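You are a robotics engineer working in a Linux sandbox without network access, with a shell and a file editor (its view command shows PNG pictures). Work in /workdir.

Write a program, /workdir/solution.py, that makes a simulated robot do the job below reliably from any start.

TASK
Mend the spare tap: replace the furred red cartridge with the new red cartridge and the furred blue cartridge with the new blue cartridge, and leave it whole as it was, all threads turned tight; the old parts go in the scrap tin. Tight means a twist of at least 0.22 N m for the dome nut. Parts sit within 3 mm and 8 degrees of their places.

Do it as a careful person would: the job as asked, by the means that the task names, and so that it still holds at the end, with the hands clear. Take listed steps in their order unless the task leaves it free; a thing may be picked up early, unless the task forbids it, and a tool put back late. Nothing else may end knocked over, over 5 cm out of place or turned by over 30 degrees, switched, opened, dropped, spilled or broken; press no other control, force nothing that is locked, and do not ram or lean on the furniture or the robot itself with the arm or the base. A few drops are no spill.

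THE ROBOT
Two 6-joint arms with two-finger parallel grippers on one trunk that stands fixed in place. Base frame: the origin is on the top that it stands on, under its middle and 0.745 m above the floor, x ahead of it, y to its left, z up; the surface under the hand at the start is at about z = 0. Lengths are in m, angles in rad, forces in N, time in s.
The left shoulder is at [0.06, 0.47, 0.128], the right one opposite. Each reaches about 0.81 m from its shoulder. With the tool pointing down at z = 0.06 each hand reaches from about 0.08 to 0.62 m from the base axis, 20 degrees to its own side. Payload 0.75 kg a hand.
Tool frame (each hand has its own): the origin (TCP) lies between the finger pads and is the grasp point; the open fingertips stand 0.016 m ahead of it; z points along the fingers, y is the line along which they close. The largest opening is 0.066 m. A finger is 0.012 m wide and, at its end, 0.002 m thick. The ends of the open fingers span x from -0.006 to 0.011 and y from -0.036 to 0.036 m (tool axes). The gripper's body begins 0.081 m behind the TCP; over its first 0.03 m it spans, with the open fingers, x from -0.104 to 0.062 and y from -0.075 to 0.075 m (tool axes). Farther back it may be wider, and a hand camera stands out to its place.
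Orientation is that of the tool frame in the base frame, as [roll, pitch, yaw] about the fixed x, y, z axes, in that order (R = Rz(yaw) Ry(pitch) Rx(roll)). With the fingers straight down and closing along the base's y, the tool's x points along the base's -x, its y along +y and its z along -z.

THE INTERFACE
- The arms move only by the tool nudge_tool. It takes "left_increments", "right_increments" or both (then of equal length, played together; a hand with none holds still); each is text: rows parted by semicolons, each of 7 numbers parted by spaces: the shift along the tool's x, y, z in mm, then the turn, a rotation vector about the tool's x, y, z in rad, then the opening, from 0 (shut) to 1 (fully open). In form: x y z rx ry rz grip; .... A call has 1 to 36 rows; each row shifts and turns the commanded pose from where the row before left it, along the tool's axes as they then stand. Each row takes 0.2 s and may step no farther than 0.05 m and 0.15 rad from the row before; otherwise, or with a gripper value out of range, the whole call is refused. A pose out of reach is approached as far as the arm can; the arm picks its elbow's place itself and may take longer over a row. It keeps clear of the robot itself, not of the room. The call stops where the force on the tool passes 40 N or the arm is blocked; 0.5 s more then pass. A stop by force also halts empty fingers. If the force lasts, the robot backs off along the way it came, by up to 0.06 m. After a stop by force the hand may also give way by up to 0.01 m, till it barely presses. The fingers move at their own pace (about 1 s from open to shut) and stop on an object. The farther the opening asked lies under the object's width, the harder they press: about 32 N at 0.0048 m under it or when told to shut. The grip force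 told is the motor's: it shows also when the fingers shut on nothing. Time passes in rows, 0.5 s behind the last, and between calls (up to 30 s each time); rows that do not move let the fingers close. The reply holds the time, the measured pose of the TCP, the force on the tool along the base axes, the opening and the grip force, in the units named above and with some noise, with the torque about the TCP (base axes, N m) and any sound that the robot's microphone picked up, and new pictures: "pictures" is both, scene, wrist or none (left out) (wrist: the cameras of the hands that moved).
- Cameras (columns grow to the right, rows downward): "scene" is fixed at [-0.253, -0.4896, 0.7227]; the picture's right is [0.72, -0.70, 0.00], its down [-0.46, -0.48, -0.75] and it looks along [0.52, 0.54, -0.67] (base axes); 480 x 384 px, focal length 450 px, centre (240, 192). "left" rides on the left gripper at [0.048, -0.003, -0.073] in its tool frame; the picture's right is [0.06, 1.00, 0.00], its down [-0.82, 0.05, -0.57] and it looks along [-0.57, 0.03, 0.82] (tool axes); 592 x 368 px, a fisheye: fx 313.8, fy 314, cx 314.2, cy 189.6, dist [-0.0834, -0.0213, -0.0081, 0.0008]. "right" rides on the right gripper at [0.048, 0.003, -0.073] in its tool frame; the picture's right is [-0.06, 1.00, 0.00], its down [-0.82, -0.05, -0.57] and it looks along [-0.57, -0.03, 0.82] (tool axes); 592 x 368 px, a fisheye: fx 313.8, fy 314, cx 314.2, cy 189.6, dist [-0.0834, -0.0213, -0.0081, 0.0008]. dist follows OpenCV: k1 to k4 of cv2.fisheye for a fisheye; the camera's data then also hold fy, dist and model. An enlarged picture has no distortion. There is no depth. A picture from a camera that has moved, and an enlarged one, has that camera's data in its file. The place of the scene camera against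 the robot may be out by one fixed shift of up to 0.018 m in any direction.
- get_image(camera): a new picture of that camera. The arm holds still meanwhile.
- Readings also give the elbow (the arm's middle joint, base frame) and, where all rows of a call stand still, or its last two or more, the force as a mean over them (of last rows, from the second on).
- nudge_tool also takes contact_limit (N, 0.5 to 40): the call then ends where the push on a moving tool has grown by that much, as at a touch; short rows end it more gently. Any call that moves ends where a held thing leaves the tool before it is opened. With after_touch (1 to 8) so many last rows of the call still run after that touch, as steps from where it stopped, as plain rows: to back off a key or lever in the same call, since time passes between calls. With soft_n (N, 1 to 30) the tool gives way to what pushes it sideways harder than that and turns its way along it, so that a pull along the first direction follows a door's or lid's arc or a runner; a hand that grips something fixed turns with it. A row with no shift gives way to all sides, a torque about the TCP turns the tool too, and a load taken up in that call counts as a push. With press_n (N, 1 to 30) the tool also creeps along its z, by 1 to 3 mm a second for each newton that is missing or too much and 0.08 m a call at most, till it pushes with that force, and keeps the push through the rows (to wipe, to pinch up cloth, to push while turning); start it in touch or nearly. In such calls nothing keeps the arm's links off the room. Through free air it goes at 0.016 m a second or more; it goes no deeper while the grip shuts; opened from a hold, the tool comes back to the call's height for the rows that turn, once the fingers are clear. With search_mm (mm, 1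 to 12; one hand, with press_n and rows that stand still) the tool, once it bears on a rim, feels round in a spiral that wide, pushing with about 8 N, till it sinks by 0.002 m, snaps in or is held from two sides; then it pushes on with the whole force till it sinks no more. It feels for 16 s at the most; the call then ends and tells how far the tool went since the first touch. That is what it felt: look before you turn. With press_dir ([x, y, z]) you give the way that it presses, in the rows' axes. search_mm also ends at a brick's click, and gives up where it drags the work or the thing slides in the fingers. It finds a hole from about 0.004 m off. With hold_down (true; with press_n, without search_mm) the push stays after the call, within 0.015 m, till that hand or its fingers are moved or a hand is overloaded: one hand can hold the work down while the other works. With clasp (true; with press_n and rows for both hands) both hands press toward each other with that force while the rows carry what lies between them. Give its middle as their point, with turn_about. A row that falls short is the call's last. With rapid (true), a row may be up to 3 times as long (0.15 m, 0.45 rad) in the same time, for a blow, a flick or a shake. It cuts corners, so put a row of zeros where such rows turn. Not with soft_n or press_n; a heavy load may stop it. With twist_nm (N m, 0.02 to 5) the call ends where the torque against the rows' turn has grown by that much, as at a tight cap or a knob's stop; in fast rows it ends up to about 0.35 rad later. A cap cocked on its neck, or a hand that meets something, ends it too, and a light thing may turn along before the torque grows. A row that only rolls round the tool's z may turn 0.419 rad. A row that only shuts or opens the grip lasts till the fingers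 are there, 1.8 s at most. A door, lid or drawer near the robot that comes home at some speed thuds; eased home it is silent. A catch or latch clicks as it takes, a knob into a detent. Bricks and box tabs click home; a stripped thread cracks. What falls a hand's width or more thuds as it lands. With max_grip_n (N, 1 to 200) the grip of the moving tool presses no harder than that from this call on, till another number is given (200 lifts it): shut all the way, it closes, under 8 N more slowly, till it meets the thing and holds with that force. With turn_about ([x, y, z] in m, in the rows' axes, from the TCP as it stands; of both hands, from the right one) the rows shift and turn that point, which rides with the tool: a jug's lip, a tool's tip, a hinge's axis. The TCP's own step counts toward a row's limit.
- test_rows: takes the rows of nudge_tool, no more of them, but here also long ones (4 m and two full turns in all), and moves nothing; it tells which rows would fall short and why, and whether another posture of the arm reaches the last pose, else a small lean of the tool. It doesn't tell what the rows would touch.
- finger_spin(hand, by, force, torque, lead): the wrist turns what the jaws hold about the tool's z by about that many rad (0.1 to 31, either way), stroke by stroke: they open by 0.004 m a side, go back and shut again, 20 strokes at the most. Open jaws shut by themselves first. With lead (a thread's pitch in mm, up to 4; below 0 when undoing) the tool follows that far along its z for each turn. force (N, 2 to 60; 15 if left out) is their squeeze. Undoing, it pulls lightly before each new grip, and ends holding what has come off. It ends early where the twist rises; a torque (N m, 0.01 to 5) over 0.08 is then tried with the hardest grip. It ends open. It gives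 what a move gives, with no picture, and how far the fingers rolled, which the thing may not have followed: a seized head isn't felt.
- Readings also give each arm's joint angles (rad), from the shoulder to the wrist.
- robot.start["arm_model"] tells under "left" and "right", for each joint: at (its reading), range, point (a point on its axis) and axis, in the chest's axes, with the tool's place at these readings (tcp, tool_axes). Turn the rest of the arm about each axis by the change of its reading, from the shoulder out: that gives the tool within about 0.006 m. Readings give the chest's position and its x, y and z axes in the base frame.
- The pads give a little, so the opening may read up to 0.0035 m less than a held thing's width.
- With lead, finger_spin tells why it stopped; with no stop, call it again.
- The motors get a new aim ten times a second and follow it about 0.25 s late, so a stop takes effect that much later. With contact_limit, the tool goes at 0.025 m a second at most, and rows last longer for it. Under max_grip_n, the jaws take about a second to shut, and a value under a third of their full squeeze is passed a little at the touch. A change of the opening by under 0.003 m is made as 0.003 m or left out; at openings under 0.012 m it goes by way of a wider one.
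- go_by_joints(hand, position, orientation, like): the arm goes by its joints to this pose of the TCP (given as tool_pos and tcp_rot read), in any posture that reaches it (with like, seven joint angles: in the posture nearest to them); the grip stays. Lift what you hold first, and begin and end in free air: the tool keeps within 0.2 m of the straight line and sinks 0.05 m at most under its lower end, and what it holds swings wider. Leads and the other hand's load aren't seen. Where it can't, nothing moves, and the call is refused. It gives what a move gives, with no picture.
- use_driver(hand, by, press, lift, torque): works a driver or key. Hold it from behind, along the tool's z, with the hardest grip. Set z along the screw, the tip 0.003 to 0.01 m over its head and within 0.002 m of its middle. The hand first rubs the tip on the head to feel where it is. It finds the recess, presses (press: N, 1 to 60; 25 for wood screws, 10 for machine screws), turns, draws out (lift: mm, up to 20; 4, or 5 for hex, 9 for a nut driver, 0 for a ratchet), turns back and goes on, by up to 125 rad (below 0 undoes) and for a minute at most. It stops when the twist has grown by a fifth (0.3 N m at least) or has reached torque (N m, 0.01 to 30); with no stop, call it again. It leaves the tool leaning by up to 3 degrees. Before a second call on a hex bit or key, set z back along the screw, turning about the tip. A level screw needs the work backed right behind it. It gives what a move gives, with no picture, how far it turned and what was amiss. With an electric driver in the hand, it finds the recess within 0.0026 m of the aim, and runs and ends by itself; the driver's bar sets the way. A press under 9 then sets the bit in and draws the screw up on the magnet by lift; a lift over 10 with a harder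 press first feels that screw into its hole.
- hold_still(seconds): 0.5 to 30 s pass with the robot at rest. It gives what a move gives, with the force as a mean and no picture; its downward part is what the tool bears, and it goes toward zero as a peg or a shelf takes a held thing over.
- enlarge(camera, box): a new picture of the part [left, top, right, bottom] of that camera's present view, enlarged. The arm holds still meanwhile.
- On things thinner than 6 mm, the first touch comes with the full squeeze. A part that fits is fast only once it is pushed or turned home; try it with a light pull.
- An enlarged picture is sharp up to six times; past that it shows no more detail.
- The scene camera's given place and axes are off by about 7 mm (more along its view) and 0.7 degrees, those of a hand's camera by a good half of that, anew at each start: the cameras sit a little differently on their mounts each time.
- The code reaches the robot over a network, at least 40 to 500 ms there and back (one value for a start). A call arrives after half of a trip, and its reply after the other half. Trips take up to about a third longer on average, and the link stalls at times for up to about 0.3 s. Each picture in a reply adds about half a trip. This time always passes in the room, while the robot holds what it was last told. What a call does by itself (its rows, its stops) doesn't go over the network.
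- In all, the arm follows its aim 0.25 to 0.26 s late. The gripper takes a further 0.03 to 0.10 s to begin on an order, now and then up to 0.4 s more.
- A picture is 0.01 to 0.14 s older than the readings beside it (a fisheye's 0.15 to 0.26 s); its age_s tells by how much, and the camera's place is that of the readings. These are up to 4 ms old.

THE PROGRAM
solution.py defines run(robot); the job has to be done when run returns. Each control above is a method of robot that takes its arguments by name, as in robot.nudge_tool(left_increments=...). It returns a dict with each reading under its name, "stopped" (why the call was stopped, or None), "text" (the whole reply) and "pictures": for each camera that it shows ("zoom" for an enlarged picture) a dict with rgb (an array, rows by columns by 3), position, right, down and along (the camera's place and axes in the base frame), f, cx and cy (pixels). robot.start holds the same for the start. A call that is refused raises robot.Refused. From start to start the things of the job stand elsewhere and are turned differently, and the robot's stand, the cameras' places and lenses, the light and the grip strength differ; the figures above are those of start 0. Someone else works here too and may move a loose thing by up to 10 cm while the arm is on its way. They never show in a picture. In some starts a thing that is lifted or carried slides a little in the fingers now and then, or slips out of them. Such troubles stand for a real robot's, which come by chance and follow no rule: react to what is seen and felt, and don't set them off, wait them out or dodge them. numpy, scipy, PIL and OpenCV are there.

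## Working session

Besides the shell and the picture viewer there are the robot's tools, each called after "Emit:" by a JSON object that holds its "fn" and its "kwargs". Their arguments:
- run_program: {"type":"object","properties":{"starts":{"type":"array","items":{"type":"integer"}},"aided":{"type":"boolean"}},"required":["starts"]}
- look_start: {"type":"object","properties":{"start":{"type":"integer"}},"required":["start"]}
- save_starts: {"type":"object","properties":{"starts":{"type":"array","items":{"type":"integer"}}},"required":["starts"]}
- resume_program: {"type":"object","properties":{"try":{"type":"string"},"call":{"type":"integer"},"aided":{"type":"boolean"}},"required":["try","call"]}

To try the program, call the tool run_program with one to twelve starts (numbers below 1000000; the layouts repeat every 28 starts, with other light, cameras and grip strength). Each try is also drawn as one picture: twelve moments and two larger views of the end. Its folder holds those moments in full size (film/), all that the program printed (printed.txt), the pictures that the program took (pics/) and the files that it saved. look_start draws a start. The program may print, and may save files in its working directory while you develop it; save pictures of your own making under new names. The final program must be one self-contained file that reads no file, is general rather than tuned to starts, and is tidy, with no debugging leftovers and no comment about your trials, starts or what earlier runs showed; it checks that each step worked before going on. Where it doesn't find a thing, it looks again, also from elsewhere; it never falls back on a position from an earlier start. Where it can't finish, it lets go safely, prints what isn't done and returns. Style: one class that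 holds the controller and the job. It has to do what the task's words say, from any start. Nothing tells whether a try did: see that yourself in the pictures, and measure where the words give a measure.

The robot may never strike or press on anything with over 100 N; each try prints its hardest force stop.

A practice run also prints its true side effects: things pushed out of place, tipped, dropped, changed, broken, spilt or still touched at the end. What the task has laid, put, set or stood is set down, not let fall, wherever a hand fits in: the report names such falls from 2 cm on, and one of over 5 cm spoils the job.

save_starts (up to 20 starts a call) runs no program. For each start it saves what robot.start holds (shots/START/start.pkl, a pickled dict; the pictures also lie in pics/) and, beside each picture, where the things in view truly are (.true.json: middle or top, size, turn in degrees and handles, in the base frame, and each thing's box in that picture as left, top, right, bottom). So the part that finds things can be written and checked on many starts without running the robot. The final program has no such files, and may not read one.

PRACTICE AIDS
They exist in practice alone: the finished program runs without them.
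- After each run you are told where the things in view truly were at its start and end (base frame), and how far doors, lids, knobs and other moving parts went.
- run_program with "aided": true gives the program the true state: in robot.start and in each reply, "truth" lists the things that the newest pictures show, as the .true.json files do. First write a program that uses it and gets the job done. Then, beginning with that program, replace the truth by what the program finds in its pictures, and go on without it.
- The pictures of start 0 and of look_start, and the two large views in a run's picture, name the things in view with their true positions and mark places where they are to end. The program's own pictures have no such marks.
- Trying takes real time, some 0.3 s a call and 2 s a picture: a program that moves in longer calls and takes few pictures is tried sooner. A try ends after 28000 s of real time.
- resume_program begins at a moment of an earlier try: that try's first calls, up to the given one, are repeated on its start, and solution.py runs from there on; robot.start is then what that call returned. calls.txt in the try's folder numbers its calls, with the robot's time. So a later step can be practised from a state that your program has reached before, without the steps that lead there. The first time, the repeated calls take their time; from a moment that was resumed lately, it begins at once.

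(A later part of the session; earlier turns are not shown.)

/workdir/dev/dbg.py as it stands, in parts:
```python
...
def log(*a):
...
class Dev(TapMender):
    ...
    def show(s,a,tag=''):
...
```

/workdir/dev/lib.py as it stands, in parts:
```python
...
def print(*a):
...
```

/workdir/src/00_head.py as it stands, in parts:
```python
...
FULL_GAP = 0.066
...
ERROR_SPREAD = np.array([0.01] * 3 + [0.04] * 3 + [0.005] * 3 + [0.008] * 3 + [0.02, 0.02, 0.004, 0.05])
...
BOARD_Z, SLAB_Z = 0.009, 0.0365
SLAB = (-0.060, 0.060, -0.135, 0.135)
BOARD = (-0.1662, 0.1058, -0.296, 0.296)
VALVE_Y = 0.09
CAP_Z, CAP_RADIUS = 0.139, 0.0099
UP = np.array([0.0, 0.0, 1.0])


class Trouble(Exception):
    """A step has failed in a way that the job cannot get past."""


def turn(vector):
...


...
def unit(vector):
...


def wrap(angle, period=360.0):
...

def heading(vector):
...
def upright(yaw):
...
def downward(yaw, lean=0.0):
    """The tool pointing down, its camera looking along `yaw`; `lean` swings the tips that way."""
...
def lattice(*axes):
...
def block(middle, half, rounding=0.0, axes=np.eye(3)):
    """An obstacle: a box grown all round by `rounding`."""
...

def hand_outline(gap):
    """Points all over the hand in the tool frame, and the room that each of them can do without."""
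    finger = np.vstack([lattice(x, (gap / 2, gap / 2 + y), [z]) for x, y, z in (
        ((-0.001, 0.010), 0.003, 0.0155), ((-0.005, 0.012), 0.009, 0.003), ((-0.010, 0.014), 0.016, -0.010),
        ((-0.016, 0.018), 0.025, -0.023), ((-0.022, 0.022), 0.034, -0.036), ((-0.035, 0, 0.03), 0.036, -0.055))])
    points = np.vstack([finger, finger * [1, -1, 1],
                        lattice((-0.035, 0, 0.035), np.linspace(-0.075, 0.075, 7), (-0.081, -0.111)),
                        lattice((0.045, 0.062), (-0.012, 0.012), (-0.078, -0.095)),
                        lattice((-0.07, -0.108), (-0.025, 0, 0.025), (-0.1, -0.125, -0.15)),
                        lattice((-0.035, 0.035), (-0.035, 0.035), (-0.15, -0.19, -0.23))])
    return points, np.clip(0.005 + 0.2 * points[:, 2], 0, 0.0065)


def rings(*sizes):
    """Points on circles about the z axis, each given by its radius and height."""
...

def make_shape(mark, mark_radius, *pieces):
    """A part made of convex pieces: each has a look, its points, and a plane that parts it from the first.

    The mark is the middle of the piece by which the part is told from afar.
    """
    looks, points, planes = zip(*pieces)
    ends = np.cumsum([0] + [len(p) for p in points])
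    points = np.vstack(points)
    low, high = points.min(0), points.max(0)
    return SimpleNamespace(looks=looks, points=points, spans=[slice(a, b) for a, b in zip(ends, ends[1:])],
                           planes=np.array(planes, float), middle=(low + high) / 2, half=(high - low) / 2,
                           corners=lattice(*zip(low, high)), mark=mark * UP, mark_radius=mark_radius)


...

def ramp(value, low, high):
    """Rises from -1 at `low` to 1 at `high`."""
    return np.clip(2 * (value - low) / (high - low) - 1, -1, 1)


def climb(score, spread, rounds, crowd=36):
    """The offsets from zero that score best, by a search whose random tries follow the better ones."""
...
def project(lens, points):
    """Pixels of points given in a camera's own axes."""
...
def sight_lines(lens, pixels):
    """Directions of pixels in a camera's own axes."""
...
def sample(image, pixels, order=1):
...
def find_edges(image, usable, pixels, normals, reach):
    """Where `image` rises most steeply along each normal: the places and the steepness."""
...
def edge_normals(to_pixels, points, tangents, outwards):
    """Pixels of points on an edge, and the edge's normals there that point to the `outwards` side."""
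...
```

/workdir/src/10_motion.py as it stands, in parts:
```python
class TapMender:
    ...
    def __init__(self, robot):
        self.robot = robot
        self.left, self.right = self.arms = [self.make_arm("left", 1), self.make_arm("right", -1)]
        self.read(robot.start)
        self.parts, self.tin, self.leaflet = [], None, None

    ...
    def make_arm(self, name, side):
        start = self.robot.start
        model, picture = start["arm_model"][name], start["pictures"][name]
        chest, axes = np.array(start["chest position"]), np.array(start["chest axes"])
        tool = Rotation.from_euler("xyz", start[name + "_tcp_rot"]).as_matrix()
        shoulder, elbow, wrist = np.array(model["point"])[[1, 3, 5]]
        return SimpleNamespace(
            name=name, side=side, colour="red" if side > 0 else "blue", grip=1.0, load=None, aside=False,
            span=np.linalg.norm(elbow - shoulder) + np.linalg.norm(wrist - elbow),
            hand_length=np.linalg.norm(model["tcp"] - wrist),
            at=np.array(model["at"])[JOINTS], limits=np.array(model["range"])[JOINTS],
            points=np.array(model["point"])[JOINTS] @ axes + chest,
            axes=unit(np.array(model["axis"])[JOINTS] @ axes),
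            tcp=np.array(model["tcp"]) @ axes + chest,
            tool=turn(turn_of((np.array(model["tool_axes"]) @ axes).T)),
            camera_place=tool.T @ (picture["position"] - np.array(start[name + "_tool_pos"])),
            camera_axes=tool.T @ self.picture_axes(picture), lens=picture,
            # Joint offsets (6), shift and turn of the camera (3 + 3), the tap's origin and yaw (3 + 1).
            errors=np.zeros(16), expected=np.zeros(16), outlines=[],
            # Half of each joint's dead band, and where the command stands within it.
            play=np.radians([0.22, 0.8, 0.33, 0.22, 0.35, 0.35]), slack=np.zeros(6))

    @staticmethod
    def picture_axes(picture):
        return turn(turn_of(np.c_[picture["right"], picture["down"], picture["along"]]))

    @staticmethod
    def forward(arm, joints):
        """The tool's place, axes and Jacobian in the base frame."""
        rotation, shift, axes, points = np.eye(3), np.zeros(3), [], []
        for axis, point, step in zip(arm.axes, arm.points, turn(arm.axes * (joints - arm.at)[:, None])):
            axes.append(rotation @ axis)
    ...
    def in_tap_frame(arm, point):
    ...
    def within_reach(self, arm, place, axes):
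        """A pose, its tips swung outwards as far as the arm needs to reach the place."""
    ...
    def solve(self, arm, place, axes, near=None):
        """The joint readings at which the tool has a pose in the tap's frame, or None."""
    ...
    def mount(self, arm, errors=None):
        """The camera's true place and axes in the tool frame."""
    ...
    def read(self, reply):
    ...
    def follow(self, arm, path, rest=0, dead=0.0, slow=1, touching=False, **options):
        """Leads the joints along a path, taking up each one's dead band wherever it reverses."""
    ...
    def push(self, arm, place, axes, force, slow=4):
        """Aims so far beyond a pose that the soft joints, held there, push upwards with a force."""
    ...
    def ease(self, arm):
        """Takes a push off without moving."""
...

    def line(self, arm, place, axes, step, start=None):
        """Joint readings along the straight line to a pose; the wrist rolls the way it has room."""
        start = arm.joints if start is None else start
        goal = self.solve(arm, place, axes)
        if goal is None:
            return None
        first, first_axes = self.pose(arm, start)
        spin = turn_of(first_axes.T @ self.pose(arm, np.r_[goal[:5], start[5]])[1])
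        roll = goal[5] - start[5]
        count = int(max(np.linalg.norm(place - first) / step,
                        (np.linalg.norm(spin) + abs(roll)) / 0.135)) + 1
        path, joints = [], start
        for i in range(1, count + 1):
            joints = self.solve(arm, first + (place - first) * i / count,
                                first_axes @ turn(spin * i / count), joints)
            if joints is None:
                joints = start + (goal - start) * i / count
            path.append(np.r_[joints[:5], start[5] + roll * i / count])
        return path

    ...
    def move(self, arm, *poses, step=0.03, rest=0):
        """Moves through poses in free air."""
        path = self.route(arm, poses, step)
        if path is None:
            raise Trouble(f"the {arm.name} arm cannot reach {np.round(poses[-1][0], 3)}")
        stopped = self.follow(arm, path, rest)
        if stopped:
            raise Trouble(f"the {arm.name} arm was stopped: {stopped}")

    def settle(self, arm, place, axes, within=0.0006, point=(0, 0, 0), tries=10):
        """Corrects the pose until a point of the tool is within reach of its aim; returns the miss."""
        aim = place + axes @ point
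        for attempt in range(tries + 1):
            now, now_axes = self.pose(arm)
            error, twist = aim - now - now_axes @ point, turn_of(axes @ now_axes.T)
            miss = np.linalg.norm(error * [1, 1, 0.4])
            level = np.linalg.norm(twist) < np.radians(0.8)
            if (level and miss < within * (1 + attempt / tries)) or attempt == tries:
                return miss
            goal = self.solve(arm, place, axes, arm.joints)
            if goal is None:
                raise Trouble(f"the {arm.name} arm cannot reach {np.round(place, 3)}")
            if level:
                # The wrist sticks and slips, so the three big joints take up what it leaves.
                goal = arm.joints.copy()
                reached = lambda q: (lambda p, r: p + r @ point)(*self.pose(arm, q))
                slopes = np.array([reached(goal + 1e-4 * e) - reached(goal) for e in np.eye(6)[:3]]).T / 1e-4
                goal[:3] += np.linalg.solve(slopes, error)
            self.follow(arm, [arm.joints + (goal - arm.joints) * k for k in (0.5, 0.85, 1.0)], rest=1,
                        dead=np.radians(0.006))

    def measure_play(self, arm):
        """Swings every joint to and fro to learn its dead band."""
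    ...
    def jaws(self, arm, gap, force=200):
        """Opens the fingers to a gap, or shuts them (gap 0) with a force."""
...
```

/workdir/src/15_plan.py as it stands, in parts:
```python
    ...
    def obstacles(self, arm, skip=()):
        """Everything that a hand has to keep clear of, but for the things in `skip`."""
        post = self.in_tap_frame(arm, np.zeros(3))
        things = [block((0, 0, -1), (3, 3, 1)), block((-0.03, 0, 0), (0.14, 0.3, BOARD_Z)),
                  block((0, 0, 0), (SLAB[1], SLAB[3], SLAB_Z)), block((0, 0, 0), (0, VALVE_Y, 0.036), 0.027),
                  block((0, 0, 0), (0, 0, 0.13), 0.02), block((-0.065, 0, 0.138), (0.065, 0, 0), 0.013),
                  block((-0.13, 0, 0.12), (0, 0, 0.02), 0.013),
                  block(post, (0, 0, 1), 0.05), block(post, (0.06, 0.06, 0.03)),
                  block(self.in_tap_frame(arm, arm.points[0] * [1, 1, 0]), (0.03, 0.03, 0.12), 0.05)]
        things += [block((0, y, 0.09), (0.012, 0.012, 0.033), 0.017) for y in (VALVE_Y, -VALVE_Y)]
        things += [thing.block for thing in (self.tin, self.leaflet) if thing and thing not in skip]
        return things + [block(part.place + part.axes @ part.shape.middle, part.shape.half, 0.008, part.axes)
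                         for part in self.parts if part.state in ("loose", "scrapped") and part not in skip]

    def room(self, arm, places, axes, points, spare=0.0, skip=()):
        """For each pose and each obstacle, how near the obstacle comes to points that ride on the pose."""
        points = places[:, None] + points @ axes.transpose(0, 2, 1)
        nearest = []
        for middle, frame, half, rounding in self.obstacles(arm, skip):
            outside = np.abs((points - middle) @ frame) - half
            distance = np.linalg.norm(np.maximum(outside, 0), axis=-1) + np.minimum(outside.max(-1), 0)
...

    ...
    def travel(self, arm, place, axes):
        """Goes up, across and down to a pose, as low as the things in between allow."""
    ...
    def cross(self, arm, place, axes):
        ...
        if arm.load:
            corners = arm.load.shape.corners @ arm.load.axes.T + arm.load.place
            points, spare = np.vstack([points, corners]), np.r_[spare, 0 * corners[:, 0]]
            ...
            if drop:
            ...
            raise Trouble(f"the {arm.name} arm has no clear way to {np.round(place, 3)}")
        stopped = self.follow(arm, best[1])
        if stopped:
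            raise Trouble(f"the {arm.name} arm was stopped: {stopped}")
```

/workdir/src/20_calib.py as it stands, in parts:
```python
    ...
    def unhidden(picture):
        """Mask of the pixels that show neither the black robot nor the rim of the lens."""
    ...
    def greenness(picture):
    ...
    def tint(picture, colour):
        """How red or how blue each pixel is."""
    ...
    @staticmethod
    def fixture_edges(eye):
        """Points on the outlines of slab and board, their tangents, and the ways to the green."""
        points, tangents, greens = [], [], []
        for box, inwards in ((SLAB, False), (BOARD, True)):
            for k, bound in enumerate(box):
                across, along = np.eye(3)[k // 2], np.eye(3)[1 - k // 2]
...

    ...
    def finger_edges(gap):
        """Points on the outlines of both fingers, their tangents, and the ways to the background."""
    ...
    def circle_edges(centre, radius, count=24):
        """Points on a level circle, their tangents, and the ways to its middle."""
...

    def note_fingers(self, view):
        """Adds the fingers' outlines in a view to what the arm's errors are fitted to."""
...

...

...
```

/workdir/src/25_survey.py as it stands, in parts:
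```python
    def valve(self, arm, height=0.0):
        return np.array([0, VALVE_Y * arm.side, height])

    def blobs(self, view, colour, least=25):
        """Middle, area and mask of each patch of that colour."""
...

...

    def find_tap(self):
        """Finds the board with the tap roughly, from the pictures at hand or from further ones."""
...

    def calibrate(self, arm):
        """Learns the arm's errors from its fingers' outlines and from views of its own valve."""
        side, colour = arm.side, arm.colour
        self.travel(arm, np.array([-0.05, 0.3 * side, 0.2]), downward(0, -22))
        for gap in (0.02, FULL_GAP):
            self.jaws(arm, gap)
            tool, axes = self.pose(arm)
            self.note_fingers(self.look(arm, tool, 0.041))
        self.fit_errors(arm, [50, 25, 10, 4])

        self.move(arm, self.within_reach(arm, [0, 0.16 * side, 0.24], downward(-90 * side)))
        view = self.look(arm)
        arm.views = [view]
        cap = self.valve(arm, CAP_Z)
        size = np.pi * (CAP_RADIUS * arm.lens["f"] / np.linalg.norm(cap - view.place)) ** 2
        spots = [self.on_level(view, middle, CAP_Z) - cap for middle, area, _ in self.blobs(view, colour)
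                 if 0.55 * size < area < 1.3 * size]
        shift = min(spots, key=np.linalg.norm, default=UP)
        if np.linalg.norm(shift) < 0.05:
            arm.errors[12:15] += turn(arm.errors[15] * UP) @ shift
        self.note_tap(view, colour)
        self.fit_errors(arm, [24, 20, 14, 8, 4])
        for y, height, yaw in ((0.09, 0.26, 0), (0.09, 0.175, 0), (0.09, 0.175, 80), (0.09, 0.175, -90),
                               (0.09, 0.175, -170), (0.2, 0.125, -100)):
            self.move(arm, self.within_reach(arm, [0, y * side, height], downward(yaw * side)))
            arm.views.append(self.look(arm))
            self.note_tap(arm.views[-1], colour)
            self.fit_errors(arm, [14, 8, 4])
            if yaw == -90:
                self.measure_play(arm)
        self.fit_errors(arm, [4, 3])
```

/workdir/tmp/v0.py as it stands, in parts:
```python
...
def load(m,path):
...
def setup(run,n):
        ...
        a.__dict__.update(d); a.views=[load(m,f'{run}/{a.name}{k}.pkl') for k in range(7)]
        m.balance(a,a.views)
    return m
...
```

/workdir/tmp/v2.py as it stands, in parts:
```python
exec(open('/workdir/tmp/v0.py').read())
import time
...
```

```bash
cd /workdir && python3 - <<'E'
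s=open('src/00_head.py').read()
a=s.index("def make_shape("); b=s.index("def ramp(")
s=s[:a]+'''def make_shape(pieces, **measures):
    """A part made of convex pieces, each with a look, its points and a plane that parts it from the first."""
    looks, points, planes = zip(*pieces)
    ends = np.cumsum([0] + [len(p) for p in points])
    points = np.vstack(points)
    low, high = points.min(0), points.max(0)
    return SimpleNamespace(looks=looks, points=points, spans=[slice(a, b) for a, b in zip(ends, ends[1:])],
                           planes=np.array(planes, float), middle=(low + high) / 2, half=(high - low) / 2,
                           corners=lattice(*zip(low, high)), **measures)


# A part's origin is the middle of its foot, and a cartridge's lug points along its x. It is told from afar
# by its mark (look, height, radius), and taken at the height `grip` with the fingers `opening` apart, which
# then read `width`. On the tap its foot lies at the height `seat`.
CARTRIDGE = make_shape(
    [("colour", rings((0.0107, 0), (0.0124, 0.002), (0.0124, 0.035), (0.0116, 0.0358)), (0, 0, 0, 0)),
     ("lug", np.vstack([lattice((0.0122, 0.0164), (-0.0024, 0.0024), (0.0074, 0.0188)),
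                        lattice((0.0122, 0.0164), (-0.001, 0.001), [0.0054])]), (1, 0, 0, -0.0122)),
     ("brass", rings((0.0063, 0.0358), (0.0063, 0.0402)), (0, 0, 1, -0.036)),
     ("brass", np.vstack([lattice((-0.0039, 0.0039), (-0.0039, 0.0039), (0.0402, 0.0597)),
                          lattice((-0.0028, 0.0028), (-0.0028, 0.0028), [0.0617])]), (0, 0, 1, -0.036))],
    mark=("colour", 0.018, 0.014), grip=0.0592, opening=0.04, width=0.0068, seat=0.063)
HEAD = make_shape(
    [("mirror", rings((0.011, 0), (0.012, 0.03)), (0, 0, 0, 0)),
     *[("metal", lattice((0.012, 0.027), (-0.004, 0.004), (0.02, 0.023)) @ upright(yaw).T,
        (*upright(yaw)[:, 0], -0.012)) for yaw in (0, 90, 180, 270)],
     ("colour", rings((CAP_RADIUS, 0.032)), (0, 0, 1, -0.03))],
    mark=("colour", 0.032, 0.01), grip=0.0195, opening=FULL_GAP, width=0.0533, seat=0.107)
NUT = make_shape(
    [("mirror", rings((0.023, 0), (0.023, 0.022)), (0, 0, 0, 0)),
     ("metal", rings((0.0205, 0.025), (0.017, 0.031), (0.011, 0.0345)), (0, 0, 1, -0.022)),
     ("hole", rings((0.008, 0.035)), (0, 0, 1, -0.035))],
    mark=("metal", 0.03, 0.018), grip=0.0185, opening=FULL_GAP, width=0.0461, seat=0.069)


def compose(first, second):
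    """The pose that lies at `second` in the frame of `first`; a pose is a place and axes."""
    return first[0] + (first[1] @ second[0][..., None])[..., 0], first[1] @ second[1]


def invert(pose):
    back = np.swapaxes(pose[1], -1, -2)
    return -(back @ pose[0][..., None])[..., 0], back


def raised(pose, height):
    return pose[0] + height * UP, pose[1]


def tipped(axes, tilt):
    """Axes swung the shortest way until their z is `tilt` degrees off the vertical."""
    swing = np.radians(tilt) - np.arccos(np.clip(axes[2, 2], -1, 1))
    return turn(swing * unit(np.cross(UP, axes[:, 2]))) @ axes


def stands(pose):
    return pose[1][2, 2] > np.cos(np.radians(12))


'''+s[b:]
s=s.replace('''class Trouble(Exception):
    """A step has failed in a way that the job cannot get past."""
''','''class Trouble(Exception):
    """A step has failed."""
''')
s=s.replace("VALVE_Y = 0.09\n","VALVE_Y, BOSS_Z, SPINDLE_Z = 0.09, 0.078, 0.125\n")
s=s.replace("UP = np.array([0.0, 0.0, 1.0])\n","""# Half the scrap tin's length and width, the heights of its floor and rim, and the leaflet's lean and half width.
TIN, TIN_FLOOR, TIN_RIM = (0.075, 0.055), 0.013, 0.033
LEAFLET_LEAN, LEAFLET_HALF = 0.62, 0.21
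UP = np.array([0.0, 0.0, 1.0])
""")
open('src/00_head.py','w').write(s)

s=open('src/15_plan.py').read()
a=s.index("        things += [thing.block"); b=s.index("    def room(")
s=s[:a]+'''        things += [box for name, box in self.furniture.items() if name not in skip]
        return things + [block(part.pose[0] + part.pose[1] @ part.shape.middle, part.shape.half, 0.002, part.pose[1])
                         for part in self.parts if part.state in ("loose", "scrapped") and part.name not in skip]

'''+s[b:]
s=s.replace("but for the things in `skip`","but for the things named in `skip`")
s=s.replace("arm.load.shape.corners @ arm.load.axes.T + arm.load.place","arm.load.shape.corners @ arm.load.pose[1].T + arm.load.pose[0]")
open('src/15_plan.py','w').write(s)

s=open('src/10_motion.py').read()
s=s.replace("self.parts, self.tin, self.leaflet = [], None, None","self.parts, self.furniture = [], {}")
s=s.replace("outlines=[],","outlines=[], views=[], white=None,")
a=s.index("    def line(")
s=s[:a]+'''    def drive(self, arm, place, axes, limit, stride=0.003):
        """Works the hand straight up or down to a pose, with no more force than it needs, and eases off.

        Returns by how much it stayed short of the pose when the force reached its limit.
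        """
        height = self.pose(arm)[0][2]
        way, force = np.sign(place[2] - height), 0.0
        while way * (place[2] - height) > 0.0003 and force <= limit:
            before, step = height, min(stride, abs(place[2] - height))
            self.check(arm, self.push(arm, np.r_[place[:2], height + way * step], axes, way * force))
            height = self.pose(arm)[0][2]
            if way * (height - before) < step / 3:
                force += 2 + force // 8
        self.ease(arm)
        return way * (place[2] - height)

    @staticmethod
    def check(arm, stopped):
        if stopped:
            raise Trouble(f"the {arm.name} arm {stopped}")

'''+s[a:]
s=s.replace('''        stopped = self.follow(arm, path, rest)
        if stopped:
            raise Trouble(f"the {arm.name} arm was stopped: {stopped}")
''','''        self.check(arm, self.follow(arm, path, rest))
''')
s=s.replace('''            self.follow(arm, [arm.joints + (goal - arm.joints) * k for k in (0.5, 0.85, 1.0)], rest=1,
                        dead=np.radians(0.006))''','''            path = [arm.joints + (goal - arm.joints) * k for k in (0.5, 0.85, 1.0)]
            self.check(arm, self.follow(arm, path, rest=1, dead=np.radians(0.006)))''')
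open('src/10_motion.py','w').write(s)
s=open('src/15_plan.py').read()
s=s.replace('''        stopped = self.follow(arm, best[1])
        if stopped:
            raise Trouble(f"the {arm.name} arm was stopped: {stopped}")
''','''        self.check(arm, self.follow(arm, best[1]))

''')
open('src/15_plan.py','w').write(s)

s=open('src/20_calib.py').read()
s=s.replace('''    def fixture_edges(eye):
        """Points on the outlines of slab and board, their tangents, and the ways to the green."""''','''    def fixture_edges(eye, boxes):
        """Points on the outlines of slab or board, their tangents, and the ways to the green."""''')
s=s.replace('''        for box, inwards in ((SLAB, False), (BOARD, True)):
''','''        for box in boxes:
            inwards = box is BOARD
''')
a=s.index("    def note_fingers(")
s=s[:a]+'''    def finger_outline(self, view):
        """The fingers' outlines in a view, as something to fit the arm's errors to."""
        def to_pixels(errors):
            place, axes = self.mount(view.arm, errors)
            return lambda points: project(view.picture, (points - place) @ axes)

        image = cv2.GaussianBlur(view.picture["rgb"].mean(2).astype(np.float32), (0, 0), 0.8)
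        return SimpleNamespace(to_pixels=to_pixels, edges=lambda: self.finger_edges(view.gap), image=image,
                               usable=np.ones(image.shape, np.uint8), settled=False)

    def tap_outlines(self, view, boxes=(SLAB, BOARD)):
        """The outlines of slab and board in a view, and that of the cap on the arm's own tap head."""
        arm = view.arm

        def now(errors=None):
            return self.view(arm, view.picture, view.joints, errors)

        common = dict(to_pixels=lambda errors: now(errors).pixels, usable=self.unhidden(view.picture),
                      settled=False)
        return [SimpleNamespace(edges=lambda: self.fixture_edges(now().place, boxes),
                                image=self.greenness(view.picture), **common),
                SimpleNamespace(edges=lambda: self.circle_edges(self.valve(arm, CAP_Z), CAP_RADIUS),
                                image=self.tint(view.picture, arm.colour), **common)]

    @staticmethod
    def fit_errors(arm, outlines, reaches, expected, spread=ERROR_SPREAD):
        """Fits the arm's errors to outlines; new ones are sought within each reach (pixels) in turn."""
        def misses(errors, outline):
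            return ((outline.to_pixels(errors)(outline.points) - outline.seen) * outline.normals).sum(1)

        def stacked(errors):
            return np.concatenate([misses(errors, outline) for outline in outlines])

        free = np.flatnonzero(spread)
        steps = np.diag(spread)[free]
        for reach in reaches:
            for outline in outlines:
                edges = outline.edges()
                pixels, normals = edge_normals(outline.to_pixels(arm.errors), *edges)
                seen, steepness = find_edges(outline.image, outline.usable, pixels, normals,
                                             min(reach, 5) if outline.settled else reach)
                good = steepness > 1.5
                outline.points, outline.seen, outline.normals = edges[0][good], seen[good], normals[good]
            for _ in range(4):
                miss = stacked(arm.errors)
                slopes = np.array([stacked(arm.errors + 1e-4 * step) - miss for step in steps]).T * 1e4
                weighted = slopes.T / (max(reach / 5, 0.5) ** 2 + miss ** 2) / 4
                pull = weighted @ miss + (arm.errors - expected)[free] / spread[free]
                arm.errors = arm.errors - np.linalg.solve(weighted @ slopes + np.eye(len(free)), pull) @ steps
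        for outline in outlines:
            outline.agreeing = np.sum(np.abs(misses(arm.errors, outline)) < 1.5)
            outline.settled = outline.agreeing > 0.7 * len(outline.points)

'''
open('src/20_calib.py','w').write(s)

s=open('src/25_survey.py').read()
a=s.index("    def calibrate(")
s=s[:a]+'''    def calibrate(self, arm):
        """Learns the arm's errors from its fingers' outlines and from views of its own valve."""
        side, outlines = arm.side, []
        arm.errors, arm.views = arm.expected.copy(), []
        self.travel(arm, np.array([-0.05, 0.3 * side, 0.2]), downward(0, -22))
        for gap in (0.02, FULL_GAP):
            self.jaws(arm, gap)
            outlines.append(self.finger_outline(self.look(arm, self.pose(arm)[0], 0.041)))
        self.fit_errors(arm, outlines, [50, 25, 10, 4], arm.expected)
        for y, height, yaw in ((0.16, 0.24, -90), (0.09, 0.26, 0), (0.09, 0.175, 0), (0.09, 0.175, 80),
                               (0.09, 0.175, -90), (0.09, 0.175, -170), (0.2, 0.125, -100)):
            self.move(arm, self.within_reach(arm, [0, y * side, height], downward(yaw * side)))
            view = self.look(arm)
            if not arm.views:
                self.centre_on_cap(view)
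            outlines += self.tap_outlines(view)
            self.fit_errors(arm, outlines, [14, 8, 4] if arm.views else [24, 20, 14, 8, 4], arm.expected)
            arm.views.append(view)
            if len(arm.views) == 2 and not (outlines[0].settled and outlines[-2].settled and outlines[-1].settled):
                raise Trouble(f"the {arm.name} camera's pictures do not fit the tap")
            if len(arm.views) == 5:
                self.measure_play(arm)
        self.fit_errors(arm, outlines, [4, 3], arm.expected)
        arm.views = [self.view(arm, view.picture, view.joints) for view in arm.views]
        self.balance(arm)

    def centre_on_cap(self, view):
        """Shifts the tap's origin to where the coloured cap on the arm's own tap head says it is."""
        arm = view.arm
        cap = self.valve(arm, CAP_Z)
        size = np.pi * (CAP_RADIUS * arm.lens["f"] / np.linalg.norm(cap - view.place)) ** 2
        brightness = cv2.GaussianBlur(view.picture["rgb"], (0, 0), 1).max(2)
        mask = self.tint(view.picture, arm.colour) > 0.17 * brightness + 4
        _, _, stats, middles = cv2.connectedComponentsWithStats(mask.astype(np.uint8))
        lines = sight_lines(view.picture, middles[np.abs(stats[:, 4] / size - 0.92) < 0.38]) @ view.axes.T
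        shifts = view.place + lines * (CAP_Z - view.place[2]) / lines[:, 2:] - cap
        shift = min(shifts, key=np.linalg.norm, default=UP)
        if np.linalg.norm(shift) < 0.05:
            arm.errors[12:15] += turn(arm.errors[15] * UP) @ shift

    def balance(self, arm):
        """Learns from the slab's pale flecks what white looks like to the arm's camera."""
        flecks = lattice((-0.052, -0.045, 0.045, 0.052), np.arange(-0.12, 0.12, 0.002), [SLAB_Z])
        colours = []
        for view in arm.views:
            pixels = view.pixels(flecks)
            pixels = pixels[sample(self.unhidden(view.picture), pixels, 0) > 0].astype(int)
            colours.append(view.picture["rgb"][pixels[:, 1], pixels[:, 0]])
        colours = np.vstack(colours).astype(float)
        level = colours.mean(1)
        arm.white = np.median(colours[level > np.percentile(level, 75)], 0)

    def recheck_tap(self, arm):
        """Measures anew where the tap stands, since working on it can shift it."""
        before, spread = arm.errors.copy(), np.r_[np.zeros(12), 0.003, 0.003, 0, 0.006]
        for reaches in ([8, 4], [40, 24, 14, 8, 4]):
            outlines = self.tap_outlines(self.look(arm), [SLAB])[:1]
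            self.fit_errors(arm, outlines, reaches, before, spread * reaches[0] / 8)
            if outlines[0].settled and outlines[0].agreeing > 20:
                return
            arm.errors = before.copy()
        raise Trouble("the tap is not where it was")

'''
a=s.index("    def blobs("); b=s.index("    def find_tap(")
s=s[:a]+s[b:]
s=s.replace("    def valve(self, arm, height=0.0):","    @staticmethod\n    def valve(arm, height=0.0):")
open('src/25_survey.py','w').write(s)
E
cat > src/30_parts.py <<'E'
    # ------------------------------------------------------------------ seeing things

    def signs(self, view, part=None):
        """For each look that a piece may have, how much each pixel speaks for it (up to 1) or against it."""
        white = view.arm.white
        rgb = np.minimum(cv2.GaussianBlur(view.picture["rgb"], (0, 0), 0.7) / white, 255 / white.max())
        red, green, blue = np.moveaxis(np.log(rgb + 0.02), -1, 0)
        warm, cool, level = red - green, blue - green, rgb.max(2)
        tinge = np.hypot(warm, cool)
        grey = np.minimum(ramp(tinge, 0.3, 0.12), ramp(warm, -0.16, -0.06))
        signs = dict(metal=grey * self.unmasked(view, ["tin", "leaflet"] if part else []),
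                     lug=np.minimum(grey, 0.3), mirror=0 * grey,
                     brass=np.minimum(ramp(cool, -0.3, -0.6), ramp(warm, -0.15, 0.05)) / 2)
        if part and part.colour == "red":
            signs["colour"] = np.minimum(ramp(warm + cool, 0.1, 0.4), ramp(warm, 0.15, 0.4))
        elif part:
            signs["colour"] = np.minimum(ramp(cool, 0.08, 0.32), ramp(cool - warm, 0.15, 0.45))
        lit = (ramp(level * (1 + tinge), 0.28, 0.44) + 1) / 2
        signs = {look: (sign * lit).astype(np.float32) for look, sign in signs.items()}
        signs["hole"] = ramp(level, 0.35, 0.15).astype(np.float32)
        if part and part.furred:
            spot = int(view.picture["f"] * 0.007 / 0.15) | 1
            signs["colour"] = cv2.morphologyEx(signs["colour"], cv2.MORPH_CLOSE, np.ones((spot, spot)))
        return signs

    def unmasked(self, view, names):
        """Mask of the pixels that show neither the tap nor the named furniture, which are all grey."""
        height, width = view.picture["rgb"].shape[:2]
        pixels = np.stack(np.meshgrid(np.arange(1.5, width, 4), np.arange(1.5, height, 4)), -1)
        lines = sight_lines(view.picture, pixels) @ view.axes.T
        clear = np.ones(pixels.shape[:2], bool)
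        for middle, axes, half, rounding in TAP + [self.furniture[name] for name in names]:
            ends = [(side * (half + rounding + 0.002) - (view.place - middle) @ axes) / (lines @ axes + 1e-12)
                    for side in (-1, 1)]
            clear &= np.maximum(np.minimum(*ends).max(-1), 0) > np.maximum(*ends).min(-1)
        return cv2.resize(clear.astype(np.float32), (width, height))

    def match_flat(self, views, points, wants, guesses):
        """The pose and score of a big grey thing, from points that are grey (1) or not (-1) if it is there."""
        evidence = [(view, self.signs(view)["metal"]) for view in views]

        def score(tries):
            spots = points @ turn(tries[:, 2:] * UP).transpose(0, 2, 1) + (tries * [1, 1, 0])[:, None]
            signs = np.array([sample(sign, view.pixels(spots)) for view, sign in evidence])
            return (signs.sum(0) / (np.abs(signs).sum(0) + 0.5)) @ wants / len(wants)

        guess = guesses[score(guesses).argmax()]
        offsets, best = climb(lambda tries: score(guess + tries), np.array([0.015, 0.015, 0.12]), 14)
        x, y, yaw = guess + offsets
        return np.array([x, y, 0]), turn(yaw * UP), best

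    def find_leaflet(self, views):
        lean = turn([0, LEAFLET_LEAN, 0])
        across = np.linspace(-1, 1, 9) * (LEAFLET_HALF - 0.01)
        sheet = lattice([0], across, (0.004, 0.012, 0.03, 0.06, 0.1)) @ lean.T
        beside = np.vstack([lattice((-0.003, -0.008, -0.016), across, [0]),
                            lattice([0], np.outer((-1, 1), LEAFLET_HALF + np.array([0.01, 0.04])).ravel(),
                                    (0.01, 0.03, 0.06, 0.1)) @ lean.T])
        guesses = lattice(np.arange(0.11, 0.3, 0.015), np.arange(-0.25, 0.26, 0.05), np.arange(-0.4, 0.41, 0.1))
        place, axes, _ = self.match_flat(views, np.vstack([sheet, beside]),
                                         np.r_[np.ones(len(sheet)), -np.ones(len(beside))], guesses)
        self.furniture["leaflet"] = block(place + axes @ lean @ [0.1, 0, 0.065], (0.1, LEAFLET_HALF + 0.01, 0.265),
                                          0.0, axes @ lean)

    def find_tin(self, views):
        """Notes where the scrap tin is, if the views show it."""
        rim = np.array([point for point in lattice(*[np.linspace(-1, 1, 6)] * 2, [0]) if np.abs(point).max() == 1])
        points = np.vstack([rim * [TIN[0] + margin, TIN[1] + margin, 0] + TIN_RIM * UP
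                            for margin in (-0.035, -0.015, -0.005, 0.007, 0.018)])
        guesses = lattice(np.arange(-0.2, 0.15, 0.02), np.arange(0, 0.42, 0.02), np.arange(0, 3, 0.52))
        place, axes, score = self.match_flat(views, points, np.repeat([1, 1, 1, -1, -1], len(rim)), guesses)
        if score > 0.3:
            self.furniture["tin"] = block(place, (*TIN, TIN_RIM), 0.0, axes)
        return score > 0.3

    @staticmethod
    def tally(view, signs, shape, place, axes):
        """The sum of the signs over the pixels where a view would show a shape, and their number."""
        pixels = view.pixels(shape.points @ axes.T + place)
        low = np.maximum(pixels.min(0).astype(int) - 1, 0)
        high = np.minimum(pixels.max(0).astype(int) + 2, view.picture["rgb"].shape[1::-1])
        if (high <= low).any():
            return 0.0, 0
        pixels = np.rint((pixels - low) * 16).astype(np.int32)
        labels = np.zeros((high - low)[::-1], np.uint8)
        for i in np.argsort(np.sign(shape.planes @ [*(view.place - place) @ axes, 1]), kind="stable"):
            cv2.fillConvexPoly(labels, cv2.convexHull(pixels[shape.spans[i]]),
                               shape.looks.index(shape.looks[i]) + 1, cv2.LINE_8, 4)
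        total, count = 0.0, 0
        for look in set(shape.looks) - {"mirror"}:
            mask = (labels == shape.looks.index(look) + 1).view(np.uint8)
            size = cv2.countNonZero(mask)
            total, count = total + size * cv2.mean(signs[look][low[1]:high[1], low[0]:high[0]], mask)[0], count + size
        return total, count

    def agreement(self, evidence, shape, pose):
        """For each view, the mean sign over the shape: near 1 where the part is plainly there."""
        tallies = np.array([self.tally(view, signs, shape, *pose) for view, signs in evidence])
        return tallies[:, 0] / np.maximum(tallies[:, 1], 1)

    def support(self, evidence, shape, pose):
        """The area, in square centimetres at the part, that speaks for a pose."""
        return np.mean([self.tally(view, signs, shape, *pose)[0]
                        * (100 * np.linalg.norm(pose[0] - view.place) / view.picture["f"]) ** 2
                        for view, signs in evidence])

    def refine(self, evidence, shape, pose, shifts, turns, rounds=16, pivot=None, frame=np.eye(3)):
        """The pose that fits best, of those about `shifts` and `turns` away along the frame's axes."""
        spread = np.r_[np.broadcast_to(shifts, 3), np.broadcast_to(turns, 3)]
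        free = np.flatnonzero(spread)
        pivot = pose[0] + pose[1][:, 2] * shape.mark[1] if pivot is None else pivot
        scales = [(100 * np.linalg.norm(pivot - view.place) / view.picture["f"]) ** 2 for view, _ in evidence]

        def moved(offsets):
            change = np.zeros(6)
            change[free] = offsets
            spin = turn(frame @ change[3:])
            return pivot + frame @ change[:3] + spin @ (pose[0] - pivot), spin @ pose[1]

        def score(tries):
            areas = [np.mean([self.tally(view, signs, shape, *tried)[0] * scale
                              for (view, signs), scale in zip(evidence, scales)]) for tried in map(moved, tries)]
            return areas - 0.012 * np.sum((tries / spread[free]) ** 2, 1)

        return moved(climb(score, spread[free], rounds)[0])

    def best_roll(self, evidence, shape, pose):
        """The pose turned about its own z to where a cartridge's lug or a head's arms show."""
        rolls = np.arange(-180, 180, 8) if shape is CARTRIDGE else np.arange(-44, 45, 4) if shape is HEAD else [0]
        return max(((pose[0], pose[1] @ upright(roll)) for roll in rolls),
                   key=lambda tried: self.support(evidence, shape, tried))

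    def fit_anyhow(self, evidence, shape, mark, reach):
        """The best pose of a part that stands or lies with its mark within about `reach` of a place."""
        lying = [upright(yaw) @ turn([0, 1.45, 0]) for yaw in range(0, 360, 60)] if shape is CARTRIDGE else []
        poses = [self.refine(evidence, shape, (mark - axes[:, 2] * shape.mark[1], axes), reach,
                             0.25 * (axes[2, 2] < 1), 8) for axes in [np.eye(3)] + lying]
        pose = max(poses, key=lambda tried: self.support(evidence, shape, tried))
        return self.polish(evidence, shape, pose)

    def polish(self, evidence, shape, pose):
        """The best pose close to a given one, with any roll."""
        turns = (0, 0, 0.1) if stands(pose) else 0.08
        pose = self.refine(evidence, shape, pose, 0.003, turns, 12)
        pose = self.refine(evidence, shape, self.best_roll(evidence, shape, pose), 0.0015, turns)
        return (pose[0], tipped(pose[1], 0)) if stands(pose) else pose

    def pick_out(self, part, views):
        """Seeks a loose part all over the table in whole views, and notes where it is."""
        look, height, radius = part.shape.mark
        cell = 0.004
        x, y = np.meshgrid(np.arange(-0.32, 0.3, cell), np.arange(-0.46, 0.46, cell))
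        spots = np.stack([x, y, np.full_like(x, height + 0.005)], -1)
        evidence, votes = [(view, self.signs(view, part)) for view in views], []
        for view, signs in evidence:
            shown = np.maximum(sample(signs[look], view.pixels(spots)), 0)
            near, far = (cv2.GaussianBlur(shown, (0, 0), k * radius / cell) for k in (0.5, 2))
            votes.append(np.maximum(near - 1.3 * far, 0))
        total, found = np.sum(votes, 0), []
        for other in self.parts:
            if other is not part and other.state in ("loose", "scrapped"):
                total[np.hypot(x - other.pose[0][0], y - other.pose[0][1]) < 0.02] = 0
        for _ in range(5):
            peak = np.unravel_index(total.argmax(), total.shape)
            if total[peak] < 0.15:
                break
            total[np.hypot(x - x[peak], y - y[peak]) < 0.035] = 0
            strengths = np.array([vote[peak] for vote in votes])
            best = [evidence[i] for i in np.argsort(-strengths)[:4] if strengths[i] > 0.3 * strengths.max()]
            pose = self.fit_anyhow(best, part.shape, spots[peak], 0.005)
            weight = len(best) / (len(best) + 0.5) * np.exp(-(max(pose[0][2] - 0.02, 0) / 0.03) ** 2)
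            found.append((self.agreement(best, part.shape, pose).mean() * weight, pose))
        score, pose = max(found, key=lambda option: option[0], default=(0, None))
        if score > 0.25:
            part.pose, part.state = pose, "loose"
        return found

E
python3 - <<'E'
s=open('/workdir/src/15_plan.py').read()
a=s.index("        things = [block((0, 0, -1)"); b=s.index("        things += [box for")
s=s[:a]+'''        things = TAP + [block((0, 0, -1), (3, 3, 1)), block((-0.03, 0, 0), (0.14, 0.3, BOARD_Z)),
                        block(post, (0, 0, 1), 0.05), block(post, (0.06, 0.06, 0.03)),
                        block(self.in_tap_frame(arm, arm.points[0] * [1, 1, 0]), (0.03, 0.03, 0.12), 0.05)]
'''+s[b:]
open('/workdir/src/15_plan.py','w').write(s)
s=open('/workdir/src/00_head.py').read()
s=s.replace('''def hand_outline(gap):''','''# Slab, deck, the spout's column, tube and mouth, and the valves.
TAP = [block((0, 0, 0), (SLAB[1], SLAB[3], SLAB_Z)), block((0, 0, 0), (0, VALVE_Y, 0.036), 0.027),
       block((0, 0, 0), (0, 0, 0.13), 0.02), block((-0.065, 0, 0.138), (0.065, 0, 0), 0.013),
       block((-0.13, 0, 0.12), (0, 0, 0.02), 0.013),
       *[block((0, y, 0.09), (0.012, 0.012, 0.033), 0.017) for y in (VALVE_Y, -VALVE_Y)]]


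def hand_outline(gap):''')
open('/workdir/src/00_head.py','w').write(s)
s=open('/workdir/tmp/v0.py').read().replace("m.balance(a,a.views)","m.balance(a)")
open('/workdir/tmp/v0.py','w').write(s)
E
cat > tmp/v3.py <<'E'
exec(open('/workdir/tmp/v0.py').read())
import time
ims=[]
for n in (0,4,6,19):
    run=f'runs/019_start{n}'; m=setup(run,n); T,O=pickle.load(open(run+'/truth.pkl','rb'))
    views=m.left.views+m.right.views
    t0=time.time(); m.find_leaflet(views); b=m.furniture['leaflet']; t=T['spare tap leaflet']
    edge=b[0]-b[1]@[.1,0,.065]
    print(n,'leaflet',edge*1000,heading(b[1][:,1]*-1),'true',(np.array(t['centre'])-O-upright(t['yaw']+90)@[.0965,0,0])*1000,t['yaw'],round(time.time()-t0,1))
    t0=time.time(); ok=m.find_tin(m.left.views); b=m.furniture['tin']; print('  tin',ok,b[0]*1000,heading(b[1][:,0]),round(time.time()-t0,1))
    for c in ('red','blue'):
        part=SimpleNamespace(colour=c,shape=CARTRIDGE,furred=False,state='lost',name=c); t=T[f'new {c} cartridge']; C=np.array(t['centre'])-O
        t0=time.time(); found=m.pick_out(part,views)
        p,A=part.pose
        print('  ',c,(p+A@part.shape.middle-C)*1000,'yaw',round(wrap(heading(A[:,0])+90),1),t['yaw'],'tilt',round(np.degrees(np.arccos(A[2,2])),1),t['tilt'],round(time.time()-t0,1),[(round(s,2),np.round(q[0]*1000).tolist()) for s,q in found])
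E
python3 tmp/v3.py
```

```text
0 leaflet [156.16  64.56   0.  ] -90.07501521774458 true [155.5  58.  133. ] -90.0 0.7
  tin True [ -2.08 228.35   0.  ] -0.4844064074979773 0.4
   red [-0.87 -1.44  0.98] yaw -102.2 -118.0 tilt 0.0 0 5.8 [(np.float64(0.12), [-45.0, 80.0, 44.0]), (np.float64(0.58), [-129.0, -223.0, 10.0]), (np.float64(0.04), [26.0, 90.0, 63.0]), (np.float64(-0.37), [222.0, -30.0, 29.0]), (np.float64(0.52), [29.0, 190.0, 30.0])]
   blue [-1.06 -0.62  1.19] yaw -173.5 -142.0 tilt 63.8 64 5.4 [(np.float64(0.57), [114.0, 3.0, 12.0]), (np.float64(0.26), [-46.0, -89.0, 33.0]), (np.float64(0.03), [25.0, -90.0, 70.0]), (np.float64(0.07), [5.0, -50.0, 57.0]), (np.float64(0.1), [5.0, -288.0, 35.0])]
4 leaflet [162.49 -10.88   0.  ] -89.01399640926716 true [163.51 -11.68 133.  ] -89.0 0.6
  tin True [ -1.81 228.12   0.  ] -0.41850661602195316 0.4
   red [ 0.08 -0.5  -0.55] yaw 42.5 39.0 tilt 0.0 0 5.4 [(np.float64(0.6), [-62.0, -239.0, 9.0]), (np.float64(0.16), [-47.0, 79.0, 42.0]), (np.float64(0.03), [27.0, 89.0, 68.0]), (np.float64(0.13), [-3.0, 44.0, 51.0]), (np.float64(0.21), [2.0, 277.0, 29.0])]
   blue [ 1.1   0.98 -1.66] yaw 1.2 76.0 tilt 86.5 81 4.7 [(np.float64(0.61), [110.0, -33.0, 13.0]), (np.float64(0.14), [-43.0, -88.0, 42.0]), (np.float64(0.05), [25.0, -91.0, 63.0]), (np.float64(0.46), [31.0, -190.0, 32.0]), (np.float64(0.36), [-0.0, -279.0, 29.0])]
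6 leaflet [169.53 -87.18   0.  ] -88.66903026673039 true [169.56 -84.37 133.  ] -88.0 0.6
  tin True [  0.23 228.6    0.  ] -0.9621447883484486 0.4
   red [-1.2  -0.1   0.96] yaw -102.3 -90.0 tilt 0.0 0 5.3 [(np.float64(0.59), [-145.0, -198.0, 10.0]), (np.float64(0.13), [-47.0, 79.0, 44.0]), (np.float64(0.23), [6.0, 42.0, 46.0]), (np.float64(0.02), [23.0, 91.0, 73.0]), (np.float64(0.17), [2.0, 307.0, 28.0])]
   blue [-0.32 -0.23  1.38] yaw 51.7 49.0 tilt 0.0 0 4.5 [(np.float64(0.49), [90.0, 94.0, 11.0]), (np.float64(0.33), [-46.0, -89.0, 32.0]), (np.float64(0.07), [26.0, -92.0, 59.0]), (np.float64(0.4), [33.0, -185.0, 37.0]), (np.float64(0.38), [-5.0, -257.0, 33.0])]
19 leaflet [176.59  43.95   0.  ] -88.41721083316892 true [177.51  45.32 133.  ] -89.0 0.5
  tin True [ -0.8  228.65   0.  ] 0.831317060993208 0.3
   red [0.05 0.47 0.93] yaw -80.5 -49.0 tilt 0.0 0 5.7 [(np.float64(0.45), [-73.0, -178.0, 10.0]), (np.float64(0.14), [-43.0, 80.0, 43.0]), (np.float64(0.1), [28.0, 85.0, 58.0]), (np.float64(0.01), [-2.0, 59.0, 76.0]), (np.float64(-0.2), [-47.0, 107.0, 22.0])]
   blue [ 1.49  0.02 -1.16] yaw 147.7 -87.0 tilt 95.1 90 4.5 [(np.float64(0.5), [121.0, -84.0, 14.0]), (np.float64(0.31), [-47.0, -90.0, 35.0]), (np.float64(0.03), [26.0, -92.0, 67.0]), (np.float64(0.41), [27.0, -196.0, 35.0]), (np.float64(0.36), [-8.0, -272.0, 29.0])]
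```

```bash
cd /workdir && python3 - <<'E'
s=open('src/30_parts.py').read()
a=s.index("    def pick_out(")
s=s[:a]+'''    def floor(self, place):
        """The height of what lies under a place."""
        levels = [(TAP[0], SLAB_Z), (self.furniture["tin"], TIN_FLOOR), (WORK_BOARD, BOARD_Z)]
        return next((level for (middle, axes, half, _), level in levels
                     if (np.abs((place - middle) @ axes) < half)[:2].all()), 0.0)

    def in_sight(self, arm, eyes, places, skip):
        """Whether nothing stands between each eye and the place it looks at."""
        sights = (eyes - places)[:, :, None] * np.ones(3)
        return self.room(arm, places + 0 * eyes, sights, np.outer(np.arange(0.1, 0.9, 0.04), UP), 0, skip).min(1) > 0

    def candidates(self, part, views):
        """The poses, likeliest first, in which whole views seem to show a loose part on the table."""
        shape, cell = part.shape, 0.004
        look, height, radius = shape.mark
        x, y = np.meshgrid(np.arange(-0.32, 0.3, cell), np.arange(-0.46, 0.46, cell))
        spots = np.stack([x, y, np.full_like(x, height + 0.005)], -1)
        evidence, votes = [(view, self.signs(view, part)) for view in views], []
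        for view, signs in evidence:
            shown = np.maximum(sample(signs[look], view.pixels(spots)), 0)
            near, far = (cv2.GaussianBlur(shown, (0, 0), k * radius / cell) for k in (0.5, 2))
            votes.append(np.maximum(near - 1.3 * far, 0))
        total, found = np.sum(votes, 0), []
        others = [other.pose[0] + other.pose[1][:, 2] * other.shape.mark[1] for other in self.parts
                  if other is not part and other.state in ("loose", "scrapped")]
        for _ in range(8):
            peak = np.unravel_index(total.argmax(), total.shape)
            if total[peak] < 0.15:
                break
            total[np.hypot(x - x[peak], y - y[peak]) < 0.03] = 0
            strengths = np.array([vote[peak] for vote in votes])
            best = [evidence[i] for i in np.argsort(-strengths)[:4] if strengths[i] > 0.3 * strengths.max()]
            pose = self.fit_anyhow(best, shape, spots[peak], 0.005)
            mark = pose[0] + pose[1][:, 2] * height
            if any(np.linalg.norm(mark - other) < 0.02 for other in others):
                continue
            agreement = self.agreement(evidence, shape, pose)
            telling = (np.abs(agreement) > 0.15) & self.in_sight(
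                self.left, np.array([view.place for view in views]), mark, [part.name])
            hover = pose[0][2] + (shape.points @ pose[1][2]).min() - self.floor(mark)
            found.append((agreement[telling].sum() / (telling.sum() + 0.5) * np.exp(-(hover / 0.018) ** 2), pose))
        self.found = found
        return [pose for score, pose in sorted(found, key=lambda option: -option[0]) if score > 0.15]

'''
open('src/30_parts.py','w').write(s)
s=open('src/00_head.py').read()
s=s.replace('''

def hand_outline(gap):''','''
WORK_BOARD = block((-0.03, 0, 0), (0.14, 0.3, BOARD_Z))


def hand_outline(gap):''')
open('src/00_head.py','w').write(s)
s=open('src/15_plan.py').read()
s=s.replace("TAP + [block((0, 0, -1), (3, 3, 1)), block((-0.03, 0, 0), (0.14, 0.3, BOARD_Z)),","TAP + [WORK_BOARD, block((0, 0, -1), (3, 3, 1)),")
open('src/15_plan.py','w').write(s)
s=open('tmp/v3.py').read()
s=s.replace("found=m.pick_out(part,views)","part.pose=m.candidates(part,views)[0]; found=m.found").replace("(round(s,2),np.round(q[0]*1000).tolist())","(round(float(s),2),np.round(q[0]*1000).astype(int).tolist())")
open('tmp/v3.py','w').write(s)
E
python3 tmp/v3.py | grep -v "tin\|leaflet"
```

```text
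   red [-0.87 -1.44  0.98] yaw -102.2 -118.0 tilt 0.0 0 7.8 [(-0.0, [-45, 80, 44]), (0.57, [-129, -223, 10]), (0.0, [26, 90, 63]), (0.22, [-134, -240, -1]), (-0.0, [-47, 110, 22]), (0.0, [222, -30, 29]), (-0.06, [29, 190, 30]), (0.0, [17, 16, 36])]
   blue [-1.06 -0.62  1.19] yaw -173.5 -142.0 tilt 63.8 64 7.3 [(0.53, [114, 3, 12]), (-0.0, [-46, -89, 33]), (0.0, [25, -90, 70]), (-0.05, [5, -50, 57]), (-0.86, [5, -288, 35]), (-0.29, [26, -184, 36]), (0.0, [220, -121, 33]), (-0.38, [-40, -279, 30])]
   red [ 0.08 -0.5  -0.55] yaw 42.5 39.0 tilt 0.0 0 8.2 [(0.62, [-62, -239, 9]), (-0.0, [-47, 79, 42]), (0.0, [27, 89, 68]), (-0.03, [-3, 44, 51]), (0.07, [-67, -262, -4]), (-0.42, [2, 277, 29]), (0.0, [228, -106, 33]), (-0.0, [-46, 110, 20])]
   blue [ 3.87  1.86 -6.2 ] yaw 1.5 76.0 tilt 88.4 81 7.7 [(0.46, [110, -33, 13]), (-0.0, [-43, -88, 42]), (0.0, [25, -91, 63]), (0.52, [113, -33, 10]), (-0.0, [-50, -115, 24]), (-0.19, [31, -190, 32]), (-0.4, [0, -279, 29]), (-0.12, [1, -56, 69])]
   red [-1.2  -0.1   0.96] yaw -102.3 -90.0 tilt 0.0 0 9.4 [(0.57, [-145, -198, 10]), (-0.0, [-47, 79, 44]), (0.3, [-150, -209, 0]), (0.0, [6, 42, 46]), (-0.13, [23, 91, 73]), (-0.0, [-46, 84, 33]), (-0.85, [2, 307, 28]), (0.0, [236, -188, 37])]
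   blue [-0.32 -0.23  1.38] yaw 51.7 49.0 tilt 0.0 0 7.1 [(0.5, [90, 94, 11]), (-0.0, [-46, -89, 32]), (0.0, [26, -92, 59]), (0.13, [-49, -107, 27]), (-0.32, [33, -185, 37]), (-0.51, [-5, -257, 33]), (-0.66, [53, -247, 32]), (-0.87, [11, -316, 27])]
   red [0.05 0.47 0.93] yaw -80.5 -49.0 tilt 0.0 0 8.6 [(0.46, [-73, -178, 10]), (-0.0, [-43, 80, 43]), (-0.0, [-47, 110, 20]), (-0.0, [28, 85, 58]), (-0.14, [-78, -199, -2]), (-0.12, [-2, 59, 76]), (0.0, [249, -44, 30]), (-0.04, [30, 188, 27])]
   blue [ 1.49  0.02 -1.16] yaw 147.7 -87.0 tilt 95.1 90 6.9 [(0.41, [121, -84, 14]), (-0.0, [-47, -90, 35]), (0.41, [120, -86, 14]), (-0.02, [26, -92, 67]), (-0.29, [27, -196, 35]), (-0.42, [-8, -272, 29]), (-0.3, [17, -157, 23]), (0.0, [14, -48, 44])]
```

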